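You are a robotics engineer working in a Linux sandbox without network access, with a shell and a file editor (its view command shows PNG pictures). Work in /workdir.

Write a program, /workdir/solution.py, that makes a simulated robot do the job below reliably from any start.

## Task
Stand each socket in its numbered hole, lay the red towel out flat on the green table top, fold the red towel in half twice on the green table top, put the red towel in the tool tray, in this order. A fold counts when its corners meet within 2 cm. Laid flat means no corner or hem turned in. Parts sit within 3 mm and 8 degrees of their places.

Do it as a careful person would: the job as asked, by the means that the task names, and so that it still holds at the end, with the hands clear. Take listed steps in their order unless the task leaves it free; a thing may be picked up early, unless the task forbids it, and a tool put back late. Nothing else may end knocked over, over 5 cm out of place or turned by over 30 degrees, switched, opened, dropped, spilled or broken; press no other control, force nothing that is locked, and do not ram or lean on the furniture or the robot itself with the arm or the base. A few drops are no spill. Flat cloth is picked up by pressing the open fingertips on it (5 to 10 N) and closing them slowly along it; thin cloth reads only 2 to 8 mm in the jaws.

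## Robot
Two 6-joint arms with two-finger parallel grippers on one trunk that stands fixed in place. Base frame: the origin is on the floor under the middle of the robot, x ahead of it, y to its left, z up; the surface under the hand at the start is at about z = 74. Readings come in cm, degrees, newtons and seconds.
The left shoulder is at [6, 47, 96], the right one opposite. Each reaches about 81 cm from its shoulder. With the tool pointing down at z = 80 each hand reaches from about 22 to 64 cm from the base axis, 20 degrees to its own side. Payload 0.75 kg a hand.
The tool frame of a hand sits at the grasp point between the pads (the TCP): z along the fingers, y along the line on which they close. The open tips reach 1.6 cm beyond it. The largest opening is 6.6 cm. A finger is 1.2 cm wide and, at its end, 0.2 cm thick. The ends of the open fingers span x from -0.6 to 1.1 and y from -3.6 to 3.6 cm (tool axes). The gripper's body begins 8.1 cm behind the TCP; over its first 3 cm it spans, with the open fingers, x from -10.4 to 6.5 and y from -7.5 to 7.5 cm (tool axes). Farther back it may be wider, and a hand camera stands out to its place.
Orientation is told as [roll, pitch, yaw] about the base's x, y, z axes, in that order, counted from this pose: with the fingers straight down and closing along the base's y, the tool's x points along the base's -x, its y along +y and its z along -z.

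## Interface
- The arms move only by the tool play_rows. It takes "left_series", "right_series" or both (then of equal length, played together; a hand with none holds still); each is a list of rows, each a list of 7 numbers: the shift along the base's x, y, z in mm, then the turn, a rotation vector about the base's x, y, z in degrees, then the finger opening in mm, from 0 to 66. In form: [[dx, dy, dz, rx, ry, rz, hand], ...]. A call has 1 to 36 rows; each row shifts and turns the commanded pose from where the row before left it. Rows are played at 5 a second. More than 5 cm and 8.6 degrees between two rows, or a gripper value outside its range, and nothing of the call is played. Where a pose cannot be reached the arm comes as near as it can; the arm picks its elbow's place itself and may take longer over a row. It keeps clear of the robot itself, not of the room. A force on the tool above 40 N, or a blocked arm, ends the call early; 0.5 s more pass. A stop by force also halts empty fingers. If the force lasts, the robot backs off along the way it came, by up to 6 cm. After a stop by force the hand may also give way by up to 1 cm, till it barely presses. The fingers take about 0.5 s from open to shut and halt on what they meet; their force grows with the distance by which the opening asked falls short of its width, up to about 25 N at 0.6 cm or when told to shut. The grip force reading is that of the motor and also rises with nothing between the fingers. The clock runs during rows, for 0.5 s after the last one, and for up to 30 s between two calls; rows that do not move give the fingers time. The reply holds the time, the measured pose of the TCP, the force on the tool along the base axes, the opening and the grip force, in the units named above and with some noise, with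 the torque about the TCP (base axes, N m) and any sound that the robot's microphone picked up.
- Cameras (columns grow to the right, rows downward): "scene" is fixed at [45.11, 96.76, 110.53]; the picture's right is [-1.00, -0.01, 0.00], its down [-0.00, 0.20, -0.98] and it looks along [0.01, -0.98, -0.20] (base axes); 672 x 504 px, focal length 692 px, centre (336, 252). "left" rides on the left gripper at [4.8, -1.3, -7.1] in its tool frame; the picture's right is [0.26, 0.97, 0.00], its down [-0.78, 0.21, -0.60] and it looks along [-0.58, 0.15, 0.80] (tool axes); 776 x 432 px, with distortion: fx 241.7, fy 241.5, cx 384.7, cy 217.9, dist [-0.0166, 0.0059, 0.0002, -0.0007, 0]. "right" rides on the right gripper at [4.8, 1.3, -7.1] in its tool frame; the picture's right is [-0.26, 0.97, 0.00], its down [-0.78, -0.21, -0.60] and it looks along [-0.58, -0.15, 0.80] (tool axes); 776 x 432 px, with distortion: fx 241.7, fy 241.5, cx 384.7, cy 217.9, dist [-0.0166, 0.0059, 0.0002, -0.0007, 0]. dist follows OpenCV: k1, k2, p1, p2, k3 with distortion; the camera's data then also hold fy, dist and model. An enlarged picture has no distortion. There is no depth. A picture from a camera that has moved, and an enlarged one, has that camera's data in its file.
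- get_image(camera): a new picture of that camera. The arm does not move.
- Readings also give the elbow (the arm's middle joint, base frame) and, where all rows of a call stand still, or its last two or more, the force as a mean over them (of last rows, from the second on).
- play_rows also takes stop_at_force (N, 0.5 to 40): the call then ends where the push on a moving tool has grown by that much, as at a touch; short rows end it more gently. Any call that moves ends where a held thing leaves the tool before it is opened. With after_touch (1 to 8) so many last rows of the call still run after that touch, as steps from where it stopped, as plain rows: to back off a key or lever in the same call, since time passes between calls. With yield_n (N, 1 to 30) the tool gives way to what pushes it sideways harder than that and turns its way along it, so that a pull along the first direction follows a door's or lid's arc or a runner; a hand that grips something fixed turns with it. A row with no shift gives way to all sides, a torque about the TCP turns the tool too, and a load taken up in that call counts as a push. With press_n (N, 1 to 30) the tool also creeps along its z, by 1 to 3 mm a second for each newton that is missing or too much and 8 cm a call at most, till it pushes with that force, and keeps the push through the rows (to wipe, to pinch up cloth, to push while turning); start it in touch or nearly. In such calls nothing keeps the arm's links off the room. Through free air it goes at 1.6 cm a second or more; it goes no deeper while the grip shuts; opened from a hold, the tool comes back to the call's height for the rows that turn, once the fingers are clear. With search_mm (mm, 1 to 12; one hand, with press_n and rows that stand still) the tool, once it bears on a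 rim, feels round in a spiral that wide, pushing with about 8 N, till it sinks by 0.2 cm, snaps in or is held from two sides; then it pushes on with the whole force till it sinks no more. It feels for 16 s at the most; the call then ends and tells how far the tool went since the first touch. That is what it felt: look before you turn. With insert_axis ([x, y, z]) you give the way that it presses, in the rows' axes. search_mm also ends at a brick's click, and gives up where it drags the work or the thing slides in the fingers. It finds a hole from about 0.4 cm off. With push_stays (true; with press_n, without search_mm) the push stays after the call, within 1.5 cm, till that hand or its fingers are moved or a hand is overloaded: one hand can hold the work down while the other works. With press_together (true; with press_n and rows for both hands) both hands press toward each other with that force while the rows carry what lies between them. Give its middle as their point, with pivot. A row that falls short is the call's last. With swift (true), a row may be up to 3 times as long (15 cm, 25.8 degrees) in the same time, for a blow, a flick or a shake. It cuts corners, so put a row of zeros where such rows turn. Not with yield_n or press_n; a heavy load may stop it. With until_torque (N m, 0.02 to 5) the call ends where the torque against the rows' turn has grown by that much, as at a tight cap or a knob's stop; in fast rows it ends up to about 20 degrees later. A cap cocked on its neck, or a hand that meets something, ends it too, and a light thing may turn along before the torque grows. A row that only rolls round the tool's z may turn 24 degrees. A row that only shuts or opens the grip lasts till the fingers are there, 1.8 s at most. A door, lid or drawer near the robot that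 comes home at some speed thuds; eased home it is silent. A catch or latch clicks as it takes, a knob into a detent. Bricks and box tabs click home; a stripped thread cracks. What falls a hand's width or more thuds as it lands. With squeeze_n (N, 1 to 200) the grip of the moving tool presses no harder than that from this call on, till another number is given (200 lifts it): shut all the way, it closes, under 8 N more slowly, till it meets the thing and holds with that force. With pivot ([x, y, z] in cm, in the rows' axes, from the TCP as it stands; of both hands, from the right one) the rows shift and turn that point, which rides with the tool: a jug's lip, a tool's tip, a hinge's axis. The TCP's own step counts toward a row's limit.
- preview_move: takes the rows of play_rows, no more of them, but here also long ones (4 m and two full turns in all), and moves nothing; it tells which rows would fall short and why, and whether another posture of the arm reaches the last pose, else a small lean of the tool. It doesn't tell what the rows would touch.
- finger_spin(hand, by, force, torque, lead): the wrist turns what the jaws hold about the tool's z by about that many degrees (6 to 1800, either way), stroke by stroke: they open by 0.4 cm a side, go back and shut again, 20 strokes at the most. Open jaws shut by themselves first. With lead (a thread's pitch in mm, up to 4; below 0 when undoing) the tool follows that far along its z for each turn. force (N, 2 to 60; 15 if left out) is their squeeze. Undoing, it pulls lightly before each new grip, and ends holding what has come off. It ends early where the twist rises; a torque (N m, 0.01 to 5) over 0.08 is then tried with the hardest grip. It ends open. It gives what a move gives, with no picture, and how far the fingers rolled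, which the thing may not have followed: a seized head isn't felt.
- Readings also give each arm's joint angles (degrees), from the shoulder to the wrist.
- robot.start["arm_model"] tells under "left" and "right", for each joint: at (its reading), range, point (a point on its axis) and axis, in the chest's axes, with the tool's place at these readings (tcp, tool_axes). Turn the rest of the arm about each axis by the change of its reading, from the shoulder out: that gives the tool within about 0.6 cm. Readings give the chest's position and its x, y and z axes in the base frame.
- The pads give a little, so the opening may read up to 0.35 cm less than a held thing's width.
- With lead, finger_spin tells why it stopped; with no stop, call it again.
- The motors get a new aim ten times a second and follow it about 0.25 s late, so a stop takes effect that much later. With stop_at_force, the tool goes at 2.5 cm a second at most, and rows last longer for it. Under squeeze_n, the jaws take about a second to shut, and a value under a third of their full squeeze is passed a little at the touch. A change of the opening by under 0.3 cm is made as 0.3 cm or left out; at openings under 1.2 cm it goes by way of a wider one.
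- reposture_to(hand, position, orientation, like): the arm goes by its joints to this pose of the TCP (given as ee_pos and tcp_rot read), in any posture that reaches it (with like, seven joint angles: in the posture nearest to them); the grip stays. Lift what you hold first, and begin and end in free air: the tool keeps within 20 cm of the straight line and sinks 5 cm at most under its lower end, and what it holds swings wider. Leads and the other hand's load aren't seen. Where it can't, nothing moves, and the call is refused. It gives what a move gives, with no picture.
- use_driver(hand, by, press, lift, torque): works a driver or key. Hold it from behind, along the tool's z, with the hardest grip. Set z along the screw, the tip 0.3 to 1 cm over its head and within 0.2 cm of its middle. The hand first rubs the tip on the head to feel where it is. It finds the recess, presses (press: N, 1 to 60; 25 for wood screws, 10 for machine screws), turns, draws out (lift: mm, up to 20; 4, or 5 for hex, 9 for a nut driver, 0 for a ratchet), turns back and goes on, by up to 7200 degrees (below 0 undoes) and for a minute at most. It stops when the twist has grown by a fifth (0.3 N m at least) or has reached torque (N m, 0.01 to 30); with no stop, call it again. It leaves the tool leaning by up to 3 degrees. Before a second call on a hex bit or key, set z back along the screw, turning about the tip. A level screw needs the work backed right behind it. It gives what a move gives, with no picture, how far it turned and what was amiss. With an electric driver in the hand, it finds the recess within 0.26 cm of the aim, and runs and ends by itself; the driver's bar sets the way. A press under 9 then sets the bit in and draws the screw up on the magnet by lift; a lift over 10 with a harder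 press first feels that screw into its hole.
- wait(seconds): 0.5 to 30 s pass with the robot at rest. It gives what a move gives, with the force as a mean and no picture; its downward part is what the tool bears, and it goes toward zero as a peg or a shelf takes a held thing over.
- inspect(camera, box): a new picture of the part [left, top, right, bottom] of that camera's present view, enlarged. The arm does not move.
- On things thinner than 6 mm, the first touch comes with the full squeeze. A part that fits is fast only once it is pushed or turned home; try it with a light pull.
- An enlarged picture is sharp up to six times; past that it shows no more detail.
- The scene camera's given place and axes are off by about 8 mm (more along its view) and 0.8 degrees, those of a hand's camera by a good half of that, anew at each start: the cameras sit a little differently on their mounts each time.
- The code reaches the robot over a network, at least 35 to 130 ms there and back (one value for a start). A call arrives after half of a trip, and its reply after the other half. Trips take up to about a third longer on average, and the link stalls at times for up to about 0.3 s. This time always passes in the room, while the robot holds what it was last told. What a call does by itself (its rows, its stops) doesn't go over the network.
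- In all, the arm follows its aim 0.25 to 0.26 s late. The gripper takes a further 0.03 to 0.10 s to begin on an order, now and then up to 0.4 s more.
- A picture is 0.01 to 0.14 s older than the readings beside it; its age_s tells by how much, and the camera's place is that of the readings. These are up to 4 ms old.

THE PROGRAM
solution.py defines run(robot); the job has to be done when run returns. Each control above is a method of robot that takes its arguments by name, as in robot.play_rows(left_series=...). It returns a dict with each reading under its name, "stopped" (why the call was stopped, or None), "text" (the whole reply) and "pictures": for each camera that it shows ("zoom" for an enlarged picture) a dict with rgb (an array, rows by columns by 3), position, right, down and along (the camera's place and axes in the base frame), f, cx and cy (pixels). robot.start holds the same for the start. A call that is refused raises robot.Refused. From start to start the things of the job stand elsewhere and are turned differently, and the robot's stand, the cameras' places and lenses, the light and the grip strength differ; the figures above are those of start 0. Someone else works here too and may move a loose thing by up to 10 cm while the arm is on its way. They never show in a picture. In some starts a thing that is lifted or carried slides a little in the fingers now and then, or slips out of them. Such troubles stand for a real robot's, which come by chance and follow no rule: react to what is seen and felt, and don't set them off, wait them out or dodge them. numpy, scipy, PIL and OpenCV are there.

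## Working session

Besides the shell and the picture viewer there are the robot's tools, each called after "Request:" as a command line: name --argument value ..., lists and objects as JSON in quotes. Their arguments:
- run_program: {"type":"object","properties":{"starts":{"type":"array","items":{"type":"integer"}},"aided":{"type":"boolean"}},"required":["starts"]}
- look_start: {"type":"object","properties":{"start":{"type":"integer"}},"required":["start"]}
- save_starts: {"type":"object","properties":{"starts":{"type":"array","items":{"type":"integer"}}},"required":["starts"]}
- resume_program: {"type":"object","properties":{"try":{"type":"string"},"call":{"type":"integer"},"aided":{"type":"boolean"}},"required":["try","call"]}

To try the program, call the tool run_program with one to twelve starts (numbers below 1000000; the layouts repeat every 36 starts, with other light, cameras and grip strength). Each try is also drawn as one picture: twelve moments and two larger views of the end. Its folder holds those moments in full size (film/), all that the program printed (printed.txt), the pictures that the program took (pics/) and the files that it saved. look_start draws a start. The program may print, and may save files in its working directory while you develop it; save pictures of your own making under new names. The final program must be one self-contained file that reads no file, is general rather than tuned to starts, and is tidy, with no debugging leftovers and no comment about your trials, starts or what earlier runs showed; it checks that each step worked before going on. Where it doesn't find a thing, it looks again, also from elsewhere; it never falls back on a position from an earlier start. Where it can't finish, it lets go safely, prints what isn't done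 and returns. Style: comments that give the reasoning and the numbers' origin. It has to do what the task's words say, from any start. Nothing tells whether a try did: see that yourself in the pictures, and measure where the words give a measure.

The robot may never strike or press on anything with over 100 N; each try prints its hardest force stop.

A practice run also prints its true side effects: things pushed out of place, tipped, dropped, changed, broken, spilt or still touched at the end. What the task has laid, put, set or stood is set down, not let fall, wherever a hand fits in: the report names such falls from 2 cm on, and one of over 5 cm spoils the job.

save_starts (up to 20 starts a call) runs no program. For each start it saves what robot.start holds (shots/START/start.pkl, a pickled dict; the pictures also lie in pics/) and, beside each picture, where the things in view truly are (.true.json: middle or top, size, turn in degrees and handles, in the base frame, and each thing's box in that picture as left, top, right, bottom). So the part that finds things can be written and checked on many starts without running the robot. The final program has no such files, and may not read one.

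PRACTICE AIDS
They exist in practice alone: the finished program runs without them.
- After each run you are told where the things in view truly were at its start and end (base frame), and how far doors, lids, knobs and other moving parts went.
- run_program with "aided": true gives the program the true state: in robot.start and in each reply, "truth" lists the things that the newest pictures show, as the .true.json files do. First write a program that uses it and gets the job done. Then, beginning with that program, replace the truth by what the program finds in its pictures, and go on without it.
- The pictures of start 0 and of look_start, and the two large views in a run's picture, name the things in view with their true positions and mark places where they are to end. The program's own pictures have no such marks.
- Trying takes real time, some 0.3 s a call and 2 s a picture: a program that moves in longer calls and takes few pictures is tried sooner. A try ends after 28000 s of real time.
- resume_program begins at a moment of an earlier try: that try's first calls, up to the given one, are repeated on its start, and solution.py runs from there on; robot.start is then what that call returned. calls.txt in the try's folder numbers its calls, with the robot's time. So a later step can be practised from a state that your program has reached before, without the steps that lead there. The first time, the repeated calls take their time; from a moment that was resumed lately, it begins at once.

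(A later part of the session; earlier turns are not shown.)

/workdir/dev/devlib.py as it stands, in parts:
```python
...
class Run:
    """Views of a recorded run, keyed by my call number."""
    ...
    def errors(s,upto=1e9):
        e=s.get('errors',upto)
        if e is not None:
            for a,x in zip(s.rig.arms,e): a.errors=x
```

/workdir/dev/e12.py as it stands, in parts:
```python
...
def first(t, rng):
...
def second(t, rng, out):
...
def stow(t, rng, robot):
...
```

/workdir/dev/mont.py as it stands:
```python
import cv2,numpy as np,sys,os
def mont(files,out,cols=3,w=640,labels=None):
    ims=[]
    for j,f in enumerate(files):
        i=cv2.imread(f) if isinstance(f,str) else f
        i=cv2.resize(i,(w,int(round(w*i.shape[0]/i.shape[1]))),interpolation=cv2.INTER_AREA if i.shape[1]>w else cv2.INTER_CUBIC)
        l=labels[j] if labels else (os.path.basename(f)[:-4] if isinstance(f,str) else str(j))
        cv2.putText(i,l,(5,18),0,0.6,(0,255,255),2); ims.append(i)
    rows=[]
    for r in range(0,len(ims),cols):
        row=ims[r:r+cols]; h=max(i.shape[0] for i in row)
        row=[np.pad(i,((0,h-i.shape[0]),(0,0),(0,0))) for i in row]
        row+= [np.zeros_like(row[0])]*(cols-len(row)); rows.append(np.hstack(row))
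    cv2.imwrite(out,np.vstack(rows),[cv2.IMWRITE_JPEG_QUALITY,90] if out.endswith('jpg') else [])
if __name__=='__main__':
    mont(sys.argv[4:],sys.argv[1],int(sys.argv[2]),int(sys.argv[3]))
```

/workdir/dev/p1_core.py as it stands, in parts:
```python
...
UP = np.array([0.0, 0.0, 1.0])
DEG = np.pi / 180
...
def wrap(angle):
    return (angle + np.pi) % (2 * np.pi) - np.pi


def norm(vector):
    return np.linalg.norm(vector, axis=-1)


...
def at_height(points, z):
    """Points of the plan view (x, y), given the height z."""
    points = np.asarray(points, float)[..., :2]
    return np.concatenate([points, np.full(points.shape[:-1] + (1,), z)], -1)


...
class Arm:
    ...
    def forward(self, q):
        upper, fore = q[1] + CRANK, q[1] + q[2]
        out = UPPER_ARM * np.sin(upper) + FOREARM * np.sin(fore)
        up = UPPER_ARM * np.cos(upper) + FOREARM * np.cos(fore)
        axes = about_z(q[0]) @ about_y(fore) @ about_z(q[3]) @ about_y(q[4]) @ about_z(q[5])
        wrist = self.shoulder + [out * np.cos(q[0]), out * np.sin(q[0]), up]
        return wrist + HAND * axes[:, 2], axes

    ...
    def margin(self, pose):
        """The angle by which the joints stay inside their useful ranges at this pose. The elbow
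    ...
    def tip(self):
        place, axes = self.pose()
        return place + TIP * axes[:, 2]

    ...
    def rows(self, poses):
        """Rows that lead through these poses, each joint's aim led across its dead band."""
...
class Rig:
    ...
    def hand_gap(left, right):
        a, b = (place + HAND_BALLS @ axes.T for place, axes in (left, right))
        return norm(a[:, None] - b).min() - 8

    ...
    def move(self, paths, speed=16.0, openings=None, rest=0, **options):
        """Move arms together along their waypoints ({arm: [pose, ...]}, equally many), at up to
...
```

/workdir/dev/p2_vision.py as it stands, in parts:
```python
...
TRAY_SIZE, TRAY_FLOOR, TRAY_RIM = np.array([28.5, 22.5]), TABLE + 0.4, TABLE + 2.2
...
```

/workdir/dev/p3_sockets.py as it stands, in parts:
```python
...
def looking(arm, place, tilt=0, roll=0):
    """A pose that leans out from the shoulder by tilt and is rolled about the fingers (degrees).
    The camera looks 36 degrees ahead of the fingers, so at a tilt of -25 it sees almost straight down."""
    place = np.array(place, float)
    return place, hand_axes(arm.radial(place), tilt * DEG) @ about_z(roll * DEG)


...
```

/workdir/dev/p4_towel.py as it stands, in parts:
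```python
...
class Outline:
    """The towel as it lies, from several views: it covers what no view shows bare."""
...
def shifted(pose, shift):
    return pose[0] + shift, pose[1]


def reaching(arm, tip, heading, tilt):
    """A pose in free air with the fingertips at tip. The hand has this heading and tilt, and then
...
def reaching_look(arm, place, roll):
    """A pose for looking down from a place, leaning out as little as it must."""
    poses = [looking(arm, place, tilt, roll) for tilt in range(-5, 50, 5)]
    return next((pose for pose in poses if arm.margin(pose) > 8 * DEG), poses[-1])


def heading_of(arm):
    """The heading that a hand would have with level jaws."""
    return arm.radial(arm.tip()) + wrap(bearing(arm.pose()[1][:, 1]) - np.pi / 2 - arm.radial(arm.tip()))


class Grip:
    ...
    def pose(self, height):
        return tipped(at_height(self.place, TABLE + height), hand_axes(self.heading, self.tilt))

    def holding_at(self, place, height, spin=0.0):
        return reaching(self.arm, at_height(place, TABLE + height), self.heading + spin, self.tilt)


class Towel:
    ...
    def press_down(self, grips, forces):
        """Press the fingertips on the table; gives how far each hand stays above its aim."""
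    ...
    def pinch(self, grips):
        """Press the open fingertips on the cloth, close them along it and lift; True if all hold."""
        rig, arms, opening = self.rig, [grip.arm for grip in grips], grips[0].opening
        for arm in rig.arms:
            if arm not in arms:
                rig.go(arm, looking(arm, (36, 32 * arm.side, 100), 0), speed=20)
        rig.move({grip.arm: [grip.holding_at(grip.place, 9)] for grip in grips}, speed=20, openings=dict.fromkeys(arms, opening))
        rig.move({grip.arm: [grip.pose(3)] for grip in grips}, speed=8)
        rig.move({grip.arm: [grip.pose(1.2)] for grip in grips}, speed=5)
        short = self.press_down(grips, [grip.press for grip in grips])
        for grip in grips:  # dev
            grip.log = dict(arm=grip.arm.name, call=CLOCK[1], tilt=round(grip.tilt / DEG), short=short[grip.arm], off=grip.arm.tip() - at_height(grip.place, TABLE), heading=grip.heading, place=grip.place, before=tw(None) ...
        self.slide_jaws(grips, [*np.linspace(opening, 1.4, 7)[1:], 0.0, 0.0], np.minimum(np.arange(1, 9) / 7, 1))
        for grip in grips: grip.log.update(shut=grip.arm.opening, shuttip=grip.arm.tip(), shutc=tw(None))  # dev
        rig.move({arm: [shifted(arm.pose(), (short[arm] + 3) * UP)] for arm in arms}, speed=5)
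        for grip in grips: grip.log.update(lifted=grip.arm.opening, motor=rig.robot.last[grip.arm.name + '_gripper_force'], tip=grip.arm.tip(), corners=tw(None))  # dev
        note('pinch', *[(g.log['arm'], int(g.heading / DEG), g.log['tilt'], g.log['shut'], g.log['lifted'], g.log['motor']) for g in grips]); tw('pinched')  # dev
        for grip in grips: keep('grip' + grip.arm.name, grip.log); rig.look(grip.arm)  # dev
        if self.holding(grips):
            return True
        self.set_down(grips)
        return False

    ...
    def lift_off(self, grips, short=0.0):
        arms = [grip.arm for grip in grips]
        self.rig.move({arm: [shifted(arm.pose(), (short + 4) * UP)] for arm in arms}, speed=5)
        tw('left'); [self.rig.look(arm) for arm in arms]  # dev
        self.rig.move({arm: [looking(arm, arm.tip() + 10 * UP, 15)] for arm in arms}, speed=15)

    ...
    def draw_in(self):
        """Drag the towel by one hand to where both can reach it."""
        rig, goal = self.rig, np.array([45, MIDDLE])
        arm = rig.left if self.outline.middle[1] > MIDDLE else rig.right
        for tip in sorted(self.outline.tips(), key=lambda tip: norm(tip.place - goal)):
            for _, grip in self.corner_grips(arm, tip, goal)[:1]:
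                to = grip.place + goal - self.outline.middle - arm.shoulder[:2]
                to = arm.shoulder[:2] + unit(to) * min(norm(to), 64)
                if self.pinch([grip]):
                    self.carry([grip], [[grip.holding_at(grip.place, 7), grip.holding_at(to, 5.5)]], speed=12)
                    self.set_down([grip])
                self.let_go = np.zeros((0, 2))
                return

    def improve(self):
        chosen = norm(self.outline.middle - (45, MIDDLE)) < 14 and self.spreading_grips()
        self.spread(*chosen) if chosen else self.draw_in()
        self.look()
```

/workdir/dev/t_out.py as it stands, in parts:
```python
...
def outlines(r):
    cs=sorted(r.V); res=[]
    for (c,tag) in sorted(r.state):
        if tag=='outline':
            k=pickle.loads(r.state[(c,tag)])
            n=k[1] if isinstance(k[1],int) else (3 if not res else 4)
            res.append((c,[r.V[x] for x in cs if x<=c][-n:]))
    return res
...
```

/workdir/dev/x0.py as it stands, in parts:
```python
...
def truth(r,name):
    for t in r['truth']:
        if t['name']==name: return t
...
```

```bash
cd /workdir/dev; cat > mock.py <<'E'
from t_out import *
import p4_towel, hooks, sys
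np.set_printoptions(precision=1,suppress=True,linewidth=200)
class Rob:
    last={'left_gripper_force':0,'right_gripper_force':0}
    def get_image(s,**k): pass
def mockrig(r,front=26):
    rig=r.rig; rig.front=front; rig.wall=-63.6; rig.robot=Rob(); rig.n=0
    def play(rows,openings,**o):
        for arm in rows:
            aim=rows[arm][-1][1]
            for st,a in rows[arm]:
                assert norm(st[:3])<=50 and norm(st[3:])<=8.6,(arm.name,st)
                if a is not None:
                    m=arm.margin(arm.forward(a[0]+arm.errors[:6]))
                    if m<-3*DEG: print('   margin',arm.name,m/DEG,arm.forward(a[0])[0]); break
            if aim is not None: arm.read,arm.lead=aim
            arm.asked=openings[arm][-1]; arm.opening=max(arm.asked,0.25)
        rig.n+=len(rows[arm])/5+0.6
        g=rig.hand_gap(rig.left.pose(),rig.right.pose())
        if g<2: print('   gap',g)
        return True
    rig.play=play; rig.look=lambda arm: None
    return rig
def wire(*mods):
    for m in mods:
        for k in ('keep','tw','label','CLOCK'): setattr(m,k,getattr(hooks,k))
        m.note=lambda *a: print(*['%.2f'%x if isinstance(x,float) else x for x in a])
    hooks.note=lambda *a: None
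E
cat > x5.py <<'E'
from mock import *
import e12
wire(p4_towel,e12)
r=Run('016_start8'); rig=mockrig(r)
t=Towel(rig,[(np.array([40,-47,1.57]),TRAY_SIZE,78.5)])
O={c:Outline(v) for c,v in outlines(r)}
rng=np.random.default_rng(0)
def home(): rig.move({arm: [reaching_look(arm, (38, arm.side * 15, 105), arm.side * -30)] for arm in rig.arms})
t.look=home; t.stretch=lambda g: 26.0
for mode in (45,0,-45):
    t.mode=mode*DEG
    for c in (24,42,67,90):
        hooks.TRUTH.update(r.truth[c]); t.outline=O[c]; n=rig.n; t.improve(); print('time',rig.n-n)
t.outline=O[113]; e12.first(t,rng); home(); t.outline=O[149]; e12.second(t,rng,True); home(); t.outline=O[169]; e12.stow(t,rng,rig.robot)
E
python3 x5.py 2>&1 | cut -c1-170
```

```text
pinch ('right', 129, 0, 0.25, 0.25, 0)
   margin right -3.8681866591201124 [42.1  5.  76.1]
   margin right -16.670993471244046 [41.7  4.2 75.5]
   margin right -16.670993471244046 [41.6  4.1 74.4]
   margin right -13.244791782098206 [41.8  3.9 75. ]
   margin right -3.529840740492133 [41.8  4.  79. ]
   margin right -5.629651359295077 [41.7  4.8 93.4]
   margin right -3.1044195572593916 [40.5  2.1 99.8]
time 35.199999999999996
CHOSEN 0.22 [41.4 13.4] 0.32 3 [ 36.9 -22.6] 0.07 None best 1.42
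pinch ('left', -5, 0, 0.25, 0.25, 0) ('right', -30, 0, 0.25, 0.25, 0)
spread False 1 -4 -29
eased 26.00 36.28 0.25 0.25
time 35.800000000000004
CHOSEN 2.62 [55.3 12.2] 0.95 2 [ 36.2 -20.6] 0.86 1 best 2.62
pinch ('left', -31, 5, 0.25, 0.25, 0) ('right', -34, 0, 0.25, 0.25, 0)
spread True 28 -2 -5
eased 26.00 36.97 0.25 0.25
   margin right -4.69591048563235 [ 57.1 -12.2  76.6]
   margin right -16.670993471244046 [ 57.  -12.3  76.3]
   margin right -6.706069928401573 [ 57.  -12.7  74.9]
time 35.39999999999998
CHOSEN 2.80 [33.5 23.7] 0.96 None [ 33.5 -15.3] 0.95 None best 2.80
pinch ('left', 2, 0, 0.25, 0.25, 0) ('right', 0, 0, 0.25, 0.25, 0)
spread False 0 3 0
eased 26.00 36.99 0.25 0.25
time 35.200000000000045
pinch ('right', -5, 0, 0.25, 0.25, 0)
   margin right -3.026020639722507 [42.8  5.4 75.4]
   margin right -13.428900198148318 [42.7  6.9 75.8]
   margin right -4.43390834900763 [42.8  7.  79.8]
   margin right -16.670991992464714 [43.1  5.8 87.8]
   margin right -16.670993471244046 [42.5  4.9 92.5]
   margin right -3.0196625538817847 [41.2  2.1 99. ]
time 32.400000000000006
CHOSEN 0.44 [41.4 13.4] 0.32 3 [ 36.9 -22.6] 0.07 None best 2.84
pinch ('left', 39, 0, 0.25, 0.25, 0) ('right', 104, 0, 0.25, 0.25, 0)
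spread False 4 43 108
eased 26.00 31.76 0.25 0.25
time 37.20000000000002
CHOSEN 2.62 [55.3 12.2] 0.95 2 [ 36.2 -20.6] 0.86 1 best 2.62
pinch ('left', -76, 0, 0.25, 0.25, 0) ('right', 10, 0, 0.25, 0.25, 0)
spread True 29 -46 40
eased 26.00 33.97 0.25 0.25
time 34.0
CHOSEN 2.80 [33.5 23.7] 0.96 None [ 33.5 -15.3] 0.95 None best 2.80
pinch ('left', 47, 0, 0.25, 0.25, 0) ('right', 134, 0, 0.25, 0.25, 0)
spread False 0 47 135
eased 26.00 33.58 0.25 0.25
time 38.19999999999999
pinch ('right', 39, 5, 0.25, 0.25, 0)
   margin right -11.908625299385328 [42.9  6.  87.3]
   margin right -16.670993471244046 [42.8  5.9 87.7]
   margin right -16.670991056407505 [42.2  5.  92.5]
time 29.600000000000023
CHOSEN 0.44 [41.4 13.4] 0.32 3 [ 36.9 -22.6] 0.07 None best 2.84
pinch ('left', -95, 0, 0.25, 0.25, 0) ('right', 59, 0, 0.25, 0.25, 0)
spread False 7 -88 66
eased 26.00 28.30 0.25 0.25
time 36.200000000000045
CHOSEN 1.31 [55.3 12.2] 0.95 2 [ 36.2 -20.6] 0.86 1 best 1.31
pinch ('left', -121, 0, 0.25, 0.25, 0) ('right', 55, 0, 0.25, 0.25, 0)
spread True 29 -91 85
eased 26.00 26.50 0.25 0.25
   margin left -3.045999109623407 [61.8 14.4 76.3]
   margin left -4.458444113558274 [61.9 14.5 76. ]
   margin right -3.1500616138459128 [ 61.4 -12.8  75.5]
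   margin left -9.154486806979802 [62.3 14.4 74.8]
   margin right -6.850899043269317 [ 61.8 -12.9  74.3]
   margin left -12.623608972123884 [62.9 15.  75.4]
   margin right -13.433237275310672 [ 62.9 -13.6  74.8]
   margin left -3.558919349700275 [62.9 15.  79.4]
   margin right -5.163509123862225 [ 63.  -13.5  78.8]
time 40.0
CHOSEN 1.40 [33.5 23.7] 0.96 None [ 33.5 -15.3] 0.95 None best 1.40
pinch ('left', -87, 0, 0.25, 0.25, 0) ('right', 89, 0, 0.25, 0.25, 0)
spread False 0 -87 89
eased 26.00 26.28 0.25 0.25
time 35.80000000000001
FOLD1 w 6.50 f 8.00 sweep True out True
pinch ('left', -91, 0, 0.25, 0.25, 0) ('right', 88, 0, 0.25, 0.25, 0)
FOLD2 w 6.50 f 6.00 sweep False off 0.00
pinch ('right', 0, 5, 0.25, 0.25, 0)
0.25
STOW w 6.50 f 10.00 along True
pinch ('right', 92, 0, 0.25, 0.25, 0)
0.25
```

```bash
cd /workdir/dev; python3 - <<'E'
s=open('p4_towel.py').read()
old=s[s.index("        for grip in grips:\n            grip.place, grip.heading = grip.arm.tip()[:2]"):s.index("        rig.move({grip.arm: [grip.pose(1.2)] for grip in grips}, speed=5)\n        short = self.press_down(grips, [4.0]")]
new='''        for grip in grips:
            grip.level_at(grip.arm.tip()[:2])
'''
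s=s.replace(old,new)
s=s.replace('''    def holding_at(self''','''    def level_at(self, place):
        """Move the grip to a place, tilted, or else swung toward the shoulder's line, as little as the reach needs."""
        radial = self.arm.radial(place)
        swing = wrap(heading_of(self.arm) - radial)
        self.place = place
        for share, self.tilt in itertools.product(np.linspace(1, 0, 9), np.arange(0, 36, 5) * DEG):
            self.heading = radial + share * swing
            if min(self.arm.margin(shifted(self.pose(-1), at_height(-k * self.gather, 0))) for k in (0, 1)) > 0:
                break

    def holding_at(self''')
s=s.replace("{arm: [looking(arm, arm.tip() + 10 * UP, 15)] for arm in arms}, speed=15","{arm: [reaching(arm, arm.tip() + 8 * UP, heading_of(arm), 15 * DEG)] for arm in arms}, speed=15")
s=s.replace("min(norm(to), 64)","min(norm(to), 62)")
open('p4_towel.py','w').write(s)
E
python3 x5.py 2>&1 | grep -E "margin|gap|Error|line" | cut -c1-170;  ./build.sh p1_core.py p2_vision.py p3_sockets.py p4_towel.py hooks.py e12.py
```

```text
   margin right -4.63711859776305 [42.3  5.5 90.1]
   margin right -3.6915195351384242 [42.3  5.5 92.6]
1807 lines
```

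Request:
run_program --starts '[0,1,2,5,8,11,14,16,20,26,29,33]' --aided true

```text
start 0: the program ran to its end; ended at 496 s after 312 calls; force stops 0; side effects: none; picture: runs/017_start0/film.png
truly, at the start (base frame, cm): socket block middle [77.5, -44.6, 75.3], turned 77.0 degrees; thirteen millimetre socket middle [54.6, -42.2, 76.3], turned -2.0 degrees; seventeen millimetre socket middle [38.7, -52.1, 76.3], turned -2.0 degrees; nineteen millimetre socket middle [46.9, -46.9, 76.3], turned -2.0 degrees; twenty-two millimetre socket middle [54.2, -52.6, 76.3], turned -2.0 degrees; twenty-seven millimetre socket middle [39.6, -41.6, 76.3], turned -2.0 degrees; red towel middle [54.6, -22.7, 75.8], its own corners [[49.1, -19.0, 74.1], [43.8, -29.2, 75.4], [61.3, -28.1, 74.1], [65.0, -9.6, 74.1]], 32% lying open; green table top top [65.0, 7.7, 74.0], turned 90.0 degrees; tray top [47.4, -46.9, 74.4], turned -2.0 degrees; tool tray middle [47.4, -46.9, 75.1], turned -2.0 degrees
truly, at the end (base frame, cm): socket block middle [77.5, -44.6, 75.3], turned 77.0 degrees; thirteen millimetre socket middle [54.6, -42.2, 76.3], turned -2.0 degrees; seventeen millimetre socket middle [38.7, -52.1, 76.3], turned -2.0 degrees; nineteen millimetre socket middle [46.9, -46.9, 76.3], turned -2.0 degrees; twenty-two millimetre socket middle [54.2, -52.6, 76.3], turned -2.0 degrees; twenty-seven millimetre socket middle [39.6, -41.6, 76.3], turned -2.0 degrees; red towel middle [44.5, -9.3, 75.1], its own corners [[48.4, 4.9, 74.1], [38.1, -0.9, 74.1], [36.3, -3.2, 74.1], [44.0, -6.9, 74.1]], 29% lying open; green table top top [65.0, 7.7, 74.0], turned 90.0 degrees; tray top [47.4, -46.9, 74.4], turned -2.0 degrees
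calls 312 t 495.7 wall 1337

start 1: the program ran to its end; ended at 416 s after 274 calls; force stops 0; side effects: none; picture: runs/017_start1/film.png
truly, at the start (base frame, cm): socket block middle [65.6, -42.7, 75.3], turned -29.0 degrees; thirteen millimetre socket middle [44.3, -53.4, 76.3], turned -86.0 degrees; seventeen millimetre socket middle [32.9, -38.6, 76.3], turned -86.0 degrees; nineteen millimetre socket middle [38.8, -46.2, 76.3], turned -86.0 degrees; twenty-two millimetre socket middle [33.8, -54.0, 76.3], turned -86.0 degrees; twenty-seven millimetre socket middle [43.4, -38.4, 76.3], turned -86.0 degrees; red towel middle [47.9, -16.1, 75.8], its own corners [[44.8, -13.4, 74.1], [38.8, -23.4, 77.6], [44.0, -22.3, 75.7], [63.0, -10.2, 74.1]], 29% lying open; green table top top [60.0, 7.7, 74.0], turned 90.0 degrees; tray top [38.9, -46.7, 74.4], turned -86.0 degrees; tool tray middle [38.9, -46.7, 75.1], turned -86.0 degrees
truly, at the end (base frame, cm): socket block middle [65.6, -42.7, 75.3], turned -29.0 degrees; thirteen millimetre socket middle [44.3, -53.4, 76.3], turned -86.0 degrees; seventeen millimetre socket middle [32.9, -38.6, 76.3], turned -86.0 degrees; nineteen millimetre socket middle [38.8, -46.2, 76.3], turned -86.0 degrees; twenty-two millimetre socket middle [33.8, -54.0, 76.3], turned -86.0 degrees; twenty-seven millimetre socket middle [43.4, -38.4, 76.3], turned -86.0 degrees; red towel middle [48.9, 1.5, 74.3], its own corners [[39.6, -18.1, 74.1], [50.8, -17.7, 74.1], [53.2, 21.5, 74.1], [43.7, 19.0, 74.1]], 66% lying open; green table top top [60.0, 7.7, 74.0], turned 90.0 degrees; tray top [38.9, -46.7, 74.4], turned -86.0 degrees; tool tray middle [38.9, -46.7, 75.1], turned -86.0 degrees
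calls 274 t 415.4 wall 1249

start 2: the program ran to its end; ended at 556 s after 358 calls; force stops 0; side effects: none; picture: runs/017_start2/film.png
truly, at the start (base frame, cm): socket block middle [64.3, -48.0, 75.3], turned -59.0 degrees; thirteen millimetre socket middle [46.8, -55.2, 76.3], turned -90.0 degrees; seventeen millimetre socket middle [36.4, -39.6, 76.3], turned -90.0 degrees; nineteen millimetre socket middle [41.8, -47.7, 76.3], turned -90.0 degrees; twenty-two millimetre socket middle [36.3, -55.1, 76.3], turned -90.0 degrees; twenty-seven millimetre socket middle [46.9, -40.2, 76.3], turned -90.0 degrees; red towel middle [49.4, -16.1, 75.6], its own corners [[45.2, -17.6, 74.1], [44.3, -26.8, 77.6], [50.2, -27.5, 74.1], [59.7, -5.2, 74.1]], 29% lying open; green table top top [60.0, 7.7, 74.0], turned 90.0 degrees; tray top [41.8, -48.2, 74.4], turned -90.0 degrees; tool tray middle [41.8, -48.2, 75.1], turned -90.0 degrees
truly, at the end (base frame, cm): socket block middle [64.3, -48.0, 75.3], turned -59.0 degrees; thirteen millimetre socket middle [46.8, -55.2, 76.3], turned -90.0 degrees; seventeen millimetre socket middle [36.4, -39.6, 76.3], turned -90.0 degrees; nineteen millimetre socket middle [41.8, -47.7, 76.3], turned -90.0 degrees; twenty-two millimetre socket middle [36.3, -55.1, 76.3], turned -90.0 degrees; twenty-seven millimetre socket middle [46.9, -40.2, 76.3], turned -90.0 degrees; red towel middle [38.8, -10.5, 76.2], its own corners [[39.2, -2.6, 74.3], [38.9, -8.8, 74.1], [35.1, -17.9, 74.1], [39.8, -4.8, 75.1]], 17% lying open; green table top top [60.0, 7.7, 74.0], turned 90.0 degrees; tray top [41.8, -48.2, 74.4], turned -90.0 degrees
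calls 358 t 556.1 wall 1636

start 5: the program ran to its end; ended at 335 s after 213 calls; force stops 0; side effects: none; picture: runs/017_start5/film.png
truly, at the start (base frame, cm): socket block middle [71.2, -38.2, 75.3], turned 97.0 degrees; thirteen millimetre socket middle [44.8, -54.8, 76.3], turned -95.0 degrees; seventeen millimetre socket middle [35.8, -38.4, 76.3], turned -95.0 degrees; nineteen millimetre socket middle [40.5, -46.8, 76.3], turned -95.0 degrees; twenty-two millimetre socket middle [34.4, -53.8, 76.3], turned -95.0 degrees; twenty-seven millimetre socket middle [46.2, -39.8, 76.3], turned -95.0 degrees; red towel middle [45.0, -16.9, 75.7], its own corners [[41.6, -14.8, 74.1], [36.0, -25.2, 77.6], [47.6, -31.8, 74.1], [57.1, -9.3, 74.1]], 33% lying open; green table top top [60.0, 7.7, 74.0], turned 90.0 degrees; tray top [40.5, -47.3, 74.4], turned -95.0 degrees; tool tray middle [40.5, -47.3, 75.1], turned -95.0 degrees
truly, at the end (base frame, cm): socket block middle [71.2, -38.2, 75.3], turned 97.0 degrees; thirteen millimetre socket middle [44.8, -54.8, 76.3], turned -95.0 degrees; seventeen millimetre socket middle [35.8, -38.4, 76.3], turned -95.0 degrees; nineteen millimetre socket middle [40.5, -46.8, 76.3], turned -95.0 degrees; twenty-two millimetre socket middle [34.4, -53.8, 76.3], turned -95.0 degrees; twenty-seven millimetre socket middle [46.2, -39.8, 76.3], turned -95.0 degrees; red towel middle [45.8, -11.2, 75.3], its own corners [[46.2, 5.0, 75.2], [40.7, -6.7, 74.7], [39.5, -8.5, 74.1], [43.8, -4.0, 74.1]], 30% lying open; green table top top [60.0, 7.7, 74.0], turned 90.0 degrees; tray top [40.5, -47.3, 74.4], turned -95.0 degrees
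calls 213 t 334.9 wall 1018

start 8: the program ran to its end; ended at 539 s after 349 calls; force stops 0; side effects: none; picture: runs/017_start8/film.png
truly, at the start (base frame, cm): socket block middle [69.4, -48.0, 75.3], turned -57.0 degrees; thirteen millimetre socket middle [44.9, -55.0, 76.3], turned -90.0 degrees; seventeen millimetre socket middle [34.3, -39.6, 76.3], turned -90.0 degrees; nineteen millimetre socket middle [39.8, -47.6, 76.3], turned -90.0 degrees; twenty-two millimetre socket middle [34.4, -55.1, 76.3], turned -90.0 degrees; twenty-seven millimetre socket middle [44.8, -40.0, 76.3], turned -90.0 degrees; red towel middle [45.8, -18.3, 75.7], its own corners [[42.1, -18.7, 74.1], [43.0, -29.8, 77.7], [50.4, -27.5, 75.0], [50.7, -4.1, 74.1]], 30% lying open; green table top top [60.0, 7.7, 74.0], turned 90.0 degrees; tray top [39.8, -48.1, 74.4], turned -90.0 degrees; tool tray middle [39.8, -48.1, 75.1], turned -90.0 degrees
truly, at the end (base frame, cm): socket block middle [69.4, -48.0, 75.3], turned -57.0 degrees; thirteen millimetre socket middle [44.9, -55.0, 76.3], turned -90.0 degrees; seventeen millimetre socket middle [34.3, -39.6, 76.3], turned -90.0 degrees; nineteen millimetre socket middle [39.8, -47.6, 76.3], turned -90.0 degrees; twenty-two millimetre socket middle [34.4, -55.1, 76.3], turned -90.0 degrees; twenty-seven millimetre socket middle [44.8, -40.0, 76.3], turned -90.0 degrees; red towel middle [37.9, -12.8, 75.4], its own corners [[42.2, -16.8, 74.1], [38.7, -5.2, 74.8], [41.4, -2.1, 74.1], [32.1, -11.5, 74.1]], 25% lying open; green table top top [60.0, 7.7, 74.0], turned 90.0 degrees; tray top [39.8, -48.1, 74.4], turned -90.0 degrees
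calls 349 t 538.7 wall 1492

start 11: the program ran to its end; ended at 369 s after 236 calls; force stops 0; side effects: none; picture: runs/017_start11/film.png
truly, at the start (base frame, cm): socket block middle [76.1, -42.7, 75.3], turned 139.0 degrees; thirteen millimetre socket middle [43.9, -53.2, 76.3], turned -89.0 degrees; seventeen millimetre socket middle [33.2, -37.8, 76.3], turned -89.0 degrees; nineteen millimetre socket middle [38.8, -45.7, 76.3], turned -89.0 degrees; twenty-two millimetre socket middle [33.4, -53.3, 76.3], turned -89.0 degrees; twenty-seven millimetre socket middle [43.7, -38.2, 76.3], turned -89.0 degrees; red towel middle [46.4, -16.0, 75.8], its own corners [[43.3, -13.4, 74.1], [37.8, -24.6, 77.6], [44.4, -24.0, 75.4], [61.9, -9.2, 74.1]], 32% lying open; green table top top [60.0, 7.7, 74.0], turned 90.0 degrees; tray top [38.8, -46.2, 74.4], turned -89.0 degrees; tool tray middle [38.8, -46.2, 75.1], turned -89.0 degrees
truly, at the end (base frame, cm): socket block middle [76.1, -42.7, 75.3], turned 139.0 degrees; thirteen millimetre socket middle [43.9, -53.2, 76.3], turned -89.0 degrees; seventeen millimetre socket middle [33.2, -37.8, 76.3], turned -89.0 degrees; nineteen millimetre socket middle [38.8, -45.7, 76.3], turned -89.0 degrees; twenty-two millimetre socket middle [33.4, -53.3, 76.3], turned -89.0 degrees; twenty-seven millimetre socket middle [43.7, -38.2, 76.3], turned -89.0 degrees; red towel middle [39.0, -10.7, 75.5], its own corners [[42.7, -8.6, 74.1], [34.9, -7.5, 75.1], [36.9, -4.6, 74.1], [36.9, -4.8, 74.5]], 24% lying open; green table top top [60.0, 7.7, 74.0], turned 90.0 degrees; tray top [38.8, -46.2, 74.4], turned -89.0 degrees; tool tray middle [38.8, -46.2, 75.1], turned -89.0 degrees
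calls 236 t 369.1 wall 1097

start 14: the program ran to its end; ended at 410 s after 250 calls; force stops 0; side effects: none; picture: runs/017_start14/film.png
truly, at the start (base frame, cm): socket block middle [74.7, -42.3, 75.3], turned 28.0 degrees; thirteen millimetre socket middle [44.6, -53.3, 76.3], turned -88.0 degrees; seventeen millimetre socket middle [33.6, -38.1, 76.3], turned -88.0 degrees; nineteen millimetre socket middle [39.4, -45.9, 76.3], turned -88.0 degrees; twenty-two millimetre socket middle [34.2, -53.6, 76.3], turned -88.0 degrees; twenty-seven millimetre socket middle [44.1, -38.3, 76.3], turned -88.0 degrees; red towel middle [47.7, -13.5, 75.6], its own corners [[43.2, -12.1, 74.1], [42.6, -24.8, 77.6], [50.8, -23.8, 74.1], [58.1, -3.5, 74.1]], 32% lying open; green table top top [60.0, 7.7, 74.0], turned 90.0 degrees; tray top [39.4, -46.4, 74.4], turned -88.0 degrees; tool tray middle [39.4, -46.4, 75.1], turned -88.0 degrees
truly, at the end (base frame, cm): socket block middle [74.7, -42.3, 75.3], turned 28.0 degrees; thirteen millimetre socket middle [44.6, -53.3, 76.3], turned -88.0 degrees; seventeen millimetre socket middle [33.6, -38.1, 76.3], turned -88.0 degrees; nineteen millimetre socket middle [39.4, -45.9, 76.3], turned -88.0 degrees; twenty-two millimetre socket middle [34.2, -53.6, 76.3], turned -88.0 degrees; twenty-seven millimetre socket middle [44.1, -38.3, 76.3], turned -88.0 degrees; red towel middle [46.8, 2.7, 74.2], its own corners [[58.9, 20.0, 74.1], [36.4, 24.6, 74.2], [29.2, -14.0, 74.1], [54.6, -18.7, 74.1]], 89% lying open; green table top top [60.0, 7.7, 74.0], turned 90.0 degrees; tray top [39.4, -46.4, 74.4], turned -88.0 degrees; tool tray middle [39.4, -46.4, 75.1], turned -88.0 degrees
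calls 250 t 409.7 wall 1277

start 16: the program ran to its end; ended at 413 s after 279 calls; force stops 0; side effects: none; picture: runs/017_start16/film.png
truly, at the start (base frame, cm): socket block middle [75.0, -50.1, 75.3], turned -178.0 degrees; thirteen millimetre socket middle [43.1, -55.2, 76.3], turned -91.0 degrees; seventeen millimetre socket middle [32.8, -39.6, 76.3], turned -91.0 degrees; nineteen millimetre socket middle [38.2, -47.6, 76.3], turned -91.0 degrees; twenty-two millimetre socket middle [32.6, -55.1, 76.3], turned -91.0 degrees; twenty-seven millimetre socket middle [43.3, -40.2, 76.3], turned -91.0 degrees; red towel middle [51.2, -15.2, 75.7], its own corners [[46.8, -16.0, 74.1], [44.7, -26.1, 77.6], [50.4, -23.3, 74.1], [60.2, -6.3, 74.1]], 28% lying open; green table top top [60.0, 7.7, 74.0], turned 90.0 degrees; tray top [38.2, -48.1, 74.4], turned -91.0 degrees; tool tray middle [38.2, -48.1, 75.1], turned -91.0 degrees
truly, at the end (base frame, cm): socket block middle [75.0, -50.1, 75.3], turned -178.0 degrees; thirteen millimetre socket middle [43.1, -55.2, 76.3], turned -91.0 degrees; seventeen millimetre socket middle [32.8, -39.6, 76.3], turned -91.0 degrees; nineteen millimetre socket middle [38.2, -47.6, 76.3], turned -91.0 degrees; twenty-two millimetre socket middle [32.6, -55.1, 76.3], turned -91.0 degrees; twenty-seven millimetre socket middle [43.3, -40.2, 76.3], turned -91.0 degrees; red towel middle [40.3, -2.8, 75.4], its own corners [[42.3, -6.5, 74.1], [58.4, -11.2, 74.2], [33.9, 6.4, 75.4], [29.2, 11.4, 74.1]], 32% lying open; green table top top [60.0, 7.7, 74.0], turned 90.0 degrees; tray top [38.2, -48.1, 74.4], turned -91.0 degrees
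calls 279 t 412.7 wall 1245

start 20: the program ran to its end; ended at 411 s after 259 calls; force stops 0; side effects: none; picture: runs/017_start20/film.png
truly, at the start (base frame, cm): socket block middle [68.0, -49.9, 75.3], turned -53.0 degrees; thirteen millimetre socket middle [36.4, -42.3, 76.3], turned 93.0 degrees; seventeen millimetre socket middle [47.8, -57.2, 76.3], turned 93.0 degrees; nineteen millimetre socket middle [41.8, -49.5, 76.3], turned 93.0 degrees; twenty-two millimetre socket middle [46.9, -41.7, 76.3], turned 93.0 degrees; twenty-seven millimetre socket middle [37.3, -57.3, 76.3], turned 93.0 degrees; red towel middle [45.8, -18.8, 75.4], its own corners [[41.2, -16.2, 74.1], [38.6, -28.5, 77.6], [49.0, -29.6, 74.1], [56.0, -8.1, 74.1]], 35% lying open; green table top top [60.0, 7.7, 74.0], turned 90.0 degrees; tray top [41.8, -49.0, 74.4], turned 93.0 degrees; tool tray middle [41.8, -49.0, 75.1], turned 93.0 degrees
truly, at the end (base frame, cm): socket block middle [68.0, -49.9, 75.3], turned -53.0 degrees; thirteen millimetre socket middle [36.4, -42.3, 76.3], turned 93.0 degrees; seventeen millimetre socket middle [47.8, -57.2, 76.3], turned 93.0 degrees; nineteen millimetre socket middle [41.8, -49.5, 76.3], turned 93.0 degrees; twenty-two millimetre socket middle [46.9, -41.7, 76.3], turned 93.0 degrees; twenty-seven millimetre socket middle [37.3, -57.3, 76.3], turned 93.0 degrees; red towel middle [42.9, -11.4, 74.9], its own corners [[38.9, -1.8, 74.3], [34.3, -4.9, 74.1], [37.4, -9.1, 74.1], [40.3, -3.1, 74.1]], 26% lying open; green table top top [60.0, 7.7, 74.0], turned 90.0 degrees; tray top [41.8, -49.0, 74.4], turned 93.0 degrees
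calls 259 t 411.1 wall 1223

start 26: the program ran to its end; ended at 487 s after 298 calls; force stops 0; side effects: none; picture: runs/017_start26/film.png
truly, at the start (base frame, cm): socket block middle [70.8, -45.9, 75.3], turned 99.0 degrees; thirteen millimetre socket middle [45.1, -54.9, 76.3], turned -89.0 degrees; seventeen millimetre socket middle [34.4, -39.5, 76.3], turned -89.0 degrees; nineteen millimetre socket middle [40.0, -47.4, 76.3], turned -89.0 degrees; twenty-two millimetre socket middle [34.6, -55.0, 76.3], turned -89.0 degrees; twenty-seven millimetre socket middle [44.9, -39.9, 76.3], turned -89.0 degrees; red towel middle [48.3, -17.0, 75.8], its own corners [[43.9, -16.9, 74.1], [41.1, -28.2, 77.1], [50.3, -23.2, 74.1], [55.2, -2.7, 74.1]], 26% lying open; green table top top [60.0, 7.7, 74.0], turned 90.0 degrees; tray top [40.0, -47.9, 74.4], turned -89.0 degrees; tool tray middle [40.0, -47.9, 75.1], turned -89.0 degrees
truly, at the end (base frame, cm): socket block middle [70.8, -45.9, 75.3], turned 99.0 degrees; thirteen millimetre socket middle [45.1, -54.9, 76.3], turned -89.0 degrees; seventeen millimetre socket middle [34.4, -39.5, 76.3], turned -89.0 degrees; nineteen millimetre socket middle [40.0, -47.4, 76.3], turned -89.0 degrees; twenty-two millimetre socket middle [34.6, -55.0, 76.3], turned -89.0 degrees; twenty-seven millimetre socket middle [44.9, -39.9, 76.3], turned -89.0 degrees; red towel middle [44.6, -11.0, 75.8], its own corners [[43.8, -3.8, 74.1], [49.1, -13.6, 75.2], [49.1, -3.7, 74.1], [40.0, -5.0, 74.1]], 23% lying open; green table top top [60.0, 7.7, 74.0], turned 90.0 degrees; tray top [40.0, -47.9, 74.4], turned -89.0 degrees
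calls 298 t 486.7 wall 1391

start 29: the program ran to its end; ended at 443 s after 275 calls; force stops 0; side effects: none; picture: runs/017_start29/film.png
truly, at the start (base frame, cm): socket block middle [62.9, -51.2, 75.3], turned 99.0 degrees; thirteen millimetre socket middle [45.1, -54.2, 76.3], turned -90.0 degrees; seventeen millimetre socket middle [34.7, -38.6, 76.3], turned -90.0 degrees; nineteen millimetre socket middle [40.1, -46.7, 76.3], turned -90.0 degrees; twenty-two millimetre socket middle [34.6, -54.1, 76.3], turned -90.0 degrees; twenty-seven millimetre socket middle [45.2, -39.2, 76.3], turned -90.0 degrees; red towel middle [46.8, -17.8, 75.7], its own corners [[43.7, -14.5, 74.1], [35.4, -24.3, 77.6], [47.2, -32.4, 74.1], [61.9, -10.4, 74.1]], 36% lying open; green table top top [60.0, 7.7, 74.0], turned 90.0 degrees; tray top [40.1, -47.2, 74.4], turned -90.0 degrees; tool tray middle [40.1, -47.2, 75.1], turned -90.0 degrees
truly, at the end (base frame, cm): socket block middle [62.9, -51.2, 75.3], turned 99.0 degrees; thirteen millimetre socket middle [45.1, -54.2, 76.3], turned -90.0 degrees; seventeen millimetre socket middle [34.7, -38.6, 76.3], turned -90.0 degrees; nineteen millimetre socket middle [40.1, -46.7, 76.3], turned -90.0 degrees; twenty-two millimetre socket middle [34.6, -54.1, 76.3], turned -90.0 degrees; twenty-seven millimetre socket middle [45.2, -39.2, 76.3], turned -90.0 degrees; red towel middle [38.5, 3.4, 74.4], its own corners [[28.1, -16.9, 74.5], [53.0, -13.5, 74.1], [44.0, 24.9, 74.1], [27.8, 20.4, 74.1]], 80% lying open; green table top top [60.0, 7.7, 74.0], turned 90.0 degrees; tray top [40.1, -47.2, 74.4], turned -90.0 degrees
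calls 275 t 442.8 wall 1228

start 33: the program ran to its end; ended at 400 s after 256 calls; force stops 0; side effects: none; picture: runs/017_start33/film.png
truly, at the start (base frame, cm): socket block middle [68.8, -44.8, 75.3], turned -124.0 degrees; thirteen millimetre socket middle [47.3, -55.3, 76.3], turned -92.0 degrees; seventeen millimetre socket middle [37.3, -39.5, 76.3], turned -92.0 degrees; nineteen millimetre socket middle [42.5, -47.6, 76.3], turned -92.0 degrees; twenty-two millimetre socket middle [36.8, -55.0, 76.3], turned -92.0 degrees; twenty-seven millimetre socket middle [47.8, -40.3, 76.3], turned -92.0 degrees; red towel middle [53.5, -19.0, 75.7], its own corners [[49.7, -20.4, 74.1], [47.7, -30.1, 77.6], [59.2, -31.3, 74.1], [62.8, -9.8, 74.1]], 31% lying open; green table top top [60.0, 7.7, 74.0], turned 90.0 degrees; tray top [42.5, -48.1, 74.4], turned -92.0 degrees; tool tray middle [42.5, -48.1, 75.1], turned -92.0 degrees
truly, at the end (base frame, cm): socket block middle [68.8, -44.8, 75.3], turned -124.0 degrees; thirteen millimetre socket middle [47.3, -55.3, 76.3], turned -92.0 degrees; seventeen millimetre socket middle [37.3, -39.5, 76.3], turned -92.0 degrees; nineteen millimetre socket middle [42.5, -47.6, 76.3], turned -92.0 degrees; twenty-two millimetre socket middle [36.8, -55.0, 76.3], turned -92.0 degrees; twenty-seven millimetre socket middle [47.8, -40.3, 76.3], turned -92.0 degrees; red towel middle [40.1, 3.4, 74.6], its own corners [[45.7, 14.2, 74.1], [33.7, 13.3, 74.4], [25.0, -14.4, 74.1], [50.0, -11.9, 74.1]], 75% lying open; green table top top [60.0, 7.7, 74.0], turned 90.0 degrees; tray top [42.5, -48.1, 74.4], turned -92.0 degrees
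calls 256 t 400.2 wall 1164
```

```bash
cd /workdir/dev; for s in 0 1 2 5 8 11 14 16 20 26 29 33; do echo "== $s $(grep -h MODE ../runs/017_start$s/notes.txt | cut -d] -f2)"; grep -hE "FOLD|STOW|MEET|Error" ../runs/017_start$s/notes.txt | cut -d] -f2- | cut -c1-130; done; python3 t_out.py 8 017_start1 2>&1 | tail -3
```

```text
== 0  MODE 45.00 4.80
 FOLD1 w 5.00 f 5.00 sweep False out True
 MEET fold1 a [0.5 0.4] [0.6 0.4] b [-3.3 39.4] [-3.2 39.4] max 39.89 z [74.1 74.2 74.2 74.1]
 FOLD2 w 6.50 f 6.00 sweep False off 2.00
 MEET fold2 a [10.3  5.8] [ 7.7 -3.7] b [ 4.4 11.8] [1.8 2.3] max 14.56 z [74.1 74.1 74.1 74.1]
== 1  MODE -45.00 4.80
== 2  MODE -45.00 6.00
 FOLD1 w 5.00 f 8.00 sweep False out False
 MEET fold1 a [-1.7  1.1] [-0.4  3.7] b [-0.1 36.4] [ 1.2 39. ] max 40.10 z [74.2 74.1 74.7 74.3]
 FOLD2 w 6.50 f 10.00 sweep True off 2.00
 MEET fold2 a [-0.8  0.1] [-1.9 -7.3] b [ 1.1 11.4] [0. 4.] max 11.46 z [74.3 74.1 74.1 75.5]
 STOW w 5.00 f 6.00 along True
 MEET stow a [0.3 6.2] [ 4.7 13.1] b [-0.6  2.2] [3.8 9.1] max 15.84 z [74.3 74.1 74.1 75.1]
== 5  MODE 45.00 4.80
 FOLD1 w 6.50 f 8.00 sweep True out True
 MEET fold1 a [0.9 4.2] [4.8 4.4] b [-12.6  34.3] [-8.7 34.5] max 39.48 z [74.6 74.1 74.1 74.1]
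 FOLD2 w 6.50 f 10.00 sweep True off 0.00
 MEET fold2 a [ 5.5 11.7] [4.3 4.5] b [2.4 9. ] [1.2 1.8] max 15.07 z [75.2 74.7 74.1 74.1]
== 8  MODE -45.00 4.80
 FOLD1 w 5.00 f 5.00 sweep False out False
 MEET fold1 a [ 1.7 -0.1] [ 0.1 -0.2] b [  0.4 -39.2] [ -1.2 -39.3] max 39.40 z [74.3 74.1 74.1 75. ]
 FOLD2 w 6.50 f 6.00 sweep False off 0.00
 MEET fold2 a [-3.7  1.3] [-2.3 -2.4] b [ 2.8 -3.3] [ 4.2 -7. ] max 8.16 z [74.5 75.3 74.1 75.8]
 STOW w 5.00 f 10.00 along True
 MEET stow a [  3.5 -11.6] [-9.3 -9.4] b [10.1 -5.3] [-2.7 -3.1] max 14.72 z [74.1 74.8 74.1 74.1]
== 11  MODE 0.00 6.00
 FOLD1 w 6.50 f 8.00 sweep True out False
 MEET fold1 a [-1.1  0.4] [-3.8  0.1] b [  4.7 -39.1] [  2.  -39.4] max 39.92 z [74.3 74.5 74.1 74.1]
 FOLD2 w 6.50 f 10.00 sweep False off 2.00
 MEET fold2 a [-3.3  0. ] [-3.9 -0.7] b [ 1.4 -3.4] [ 0.8 -4.1] max 5.80 z [74.1 74.1 74.1 74.1]
 STOW w 5.00 f 10.00 along True
 MEET stow a [  1.6 -10.7] [ 2.1 -2.8] b [ -2.6 -10. ] [-2.1 -2.1] max 12.81 z [74.1 74.1 74.3 74.1]
 STOW w 5.00 f 6.00 along True
 MEET stow a [ 7.8 -1.1] [ 0.  -0.2] b [ 5.8 -3.8] [-2.  -2.9] max 7.88 z [74.1 75.1 74.1 74.5]
== 14  MODE 45.00 4.80
== 16  MODE 0.00 4.80
== 20  MODE 45.00 6.00
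 FOLD1 w 6.50 f 8.00 sweep True out True
 MEET fold1 a [1.1 0.7] [-0.6  1.2] b [-1.5 38.9] [-3.2 39.4] max 40.15 z [74.1 74.5 74.7 74.9]
 FOLD2 w 6.50 f 6.00 sweep True off 2.00
 MEET fold2 a [2.  2.6] [5.  1.2] b [-4.3  2.5] [-1.3  1.1] max 6.30 z [74.1 74.2 74.1 74.1]
 STOW w 6.50 f 10.00 along False
 MEET stow a [2.7 3.5] [4.8 6.3] b [-4.4  1.1] [-2.3  3.9] max 7.92 z [74.1 74.4 74.1 74.4]
 STOW w 6.50 f 6.00 along True
 MEET stow a [4.6 3.1] [2.9 6. ] b [-1.4  1.3] [-3.1  4.2] max 7.45 z [74.3 74.1 74.1 74.1]
== 26  MODE 45.00 4.80
 FOLD1 w 5.00 f 5.00 sweep True out True
 MEET fold1 a [-2.  -1.6] [-0.6 -1.6] b [  0.6 -37.8] [  2.  -37.8] max 39.40 z [74.9 75.4 74.1 74.1]
 FOLD2 w 6.50 f 6.00 sweep True off 0.00
 MEET fold2 a [-6.9 -0.2] [ 0.4 -0.7] b [-3.  -3.4] [ 4.3 -3.9] max 6.90 z [74.1 74.3 74.1 74.4]
 STOW w 5.00 f 10.00 along False
 MEET stow a [-3.6  2.6] [0.6 0.2] b [1.8 0.8] [ 6.  -1.6] max 6.21 z [74.1 74.3 74.1 74.4]
 STOW w 6.50 f 10.00 along True
 MEET stow a [-5.3  9.8] [-9.1 -1.3] b [3.8 1.2] [ 0.  -9.9] max 12.52 z [74.1 75.2 74.1 74.1]
== 29  MODE -45.00 6.00
== 33  MODE 45.00 6.00
```

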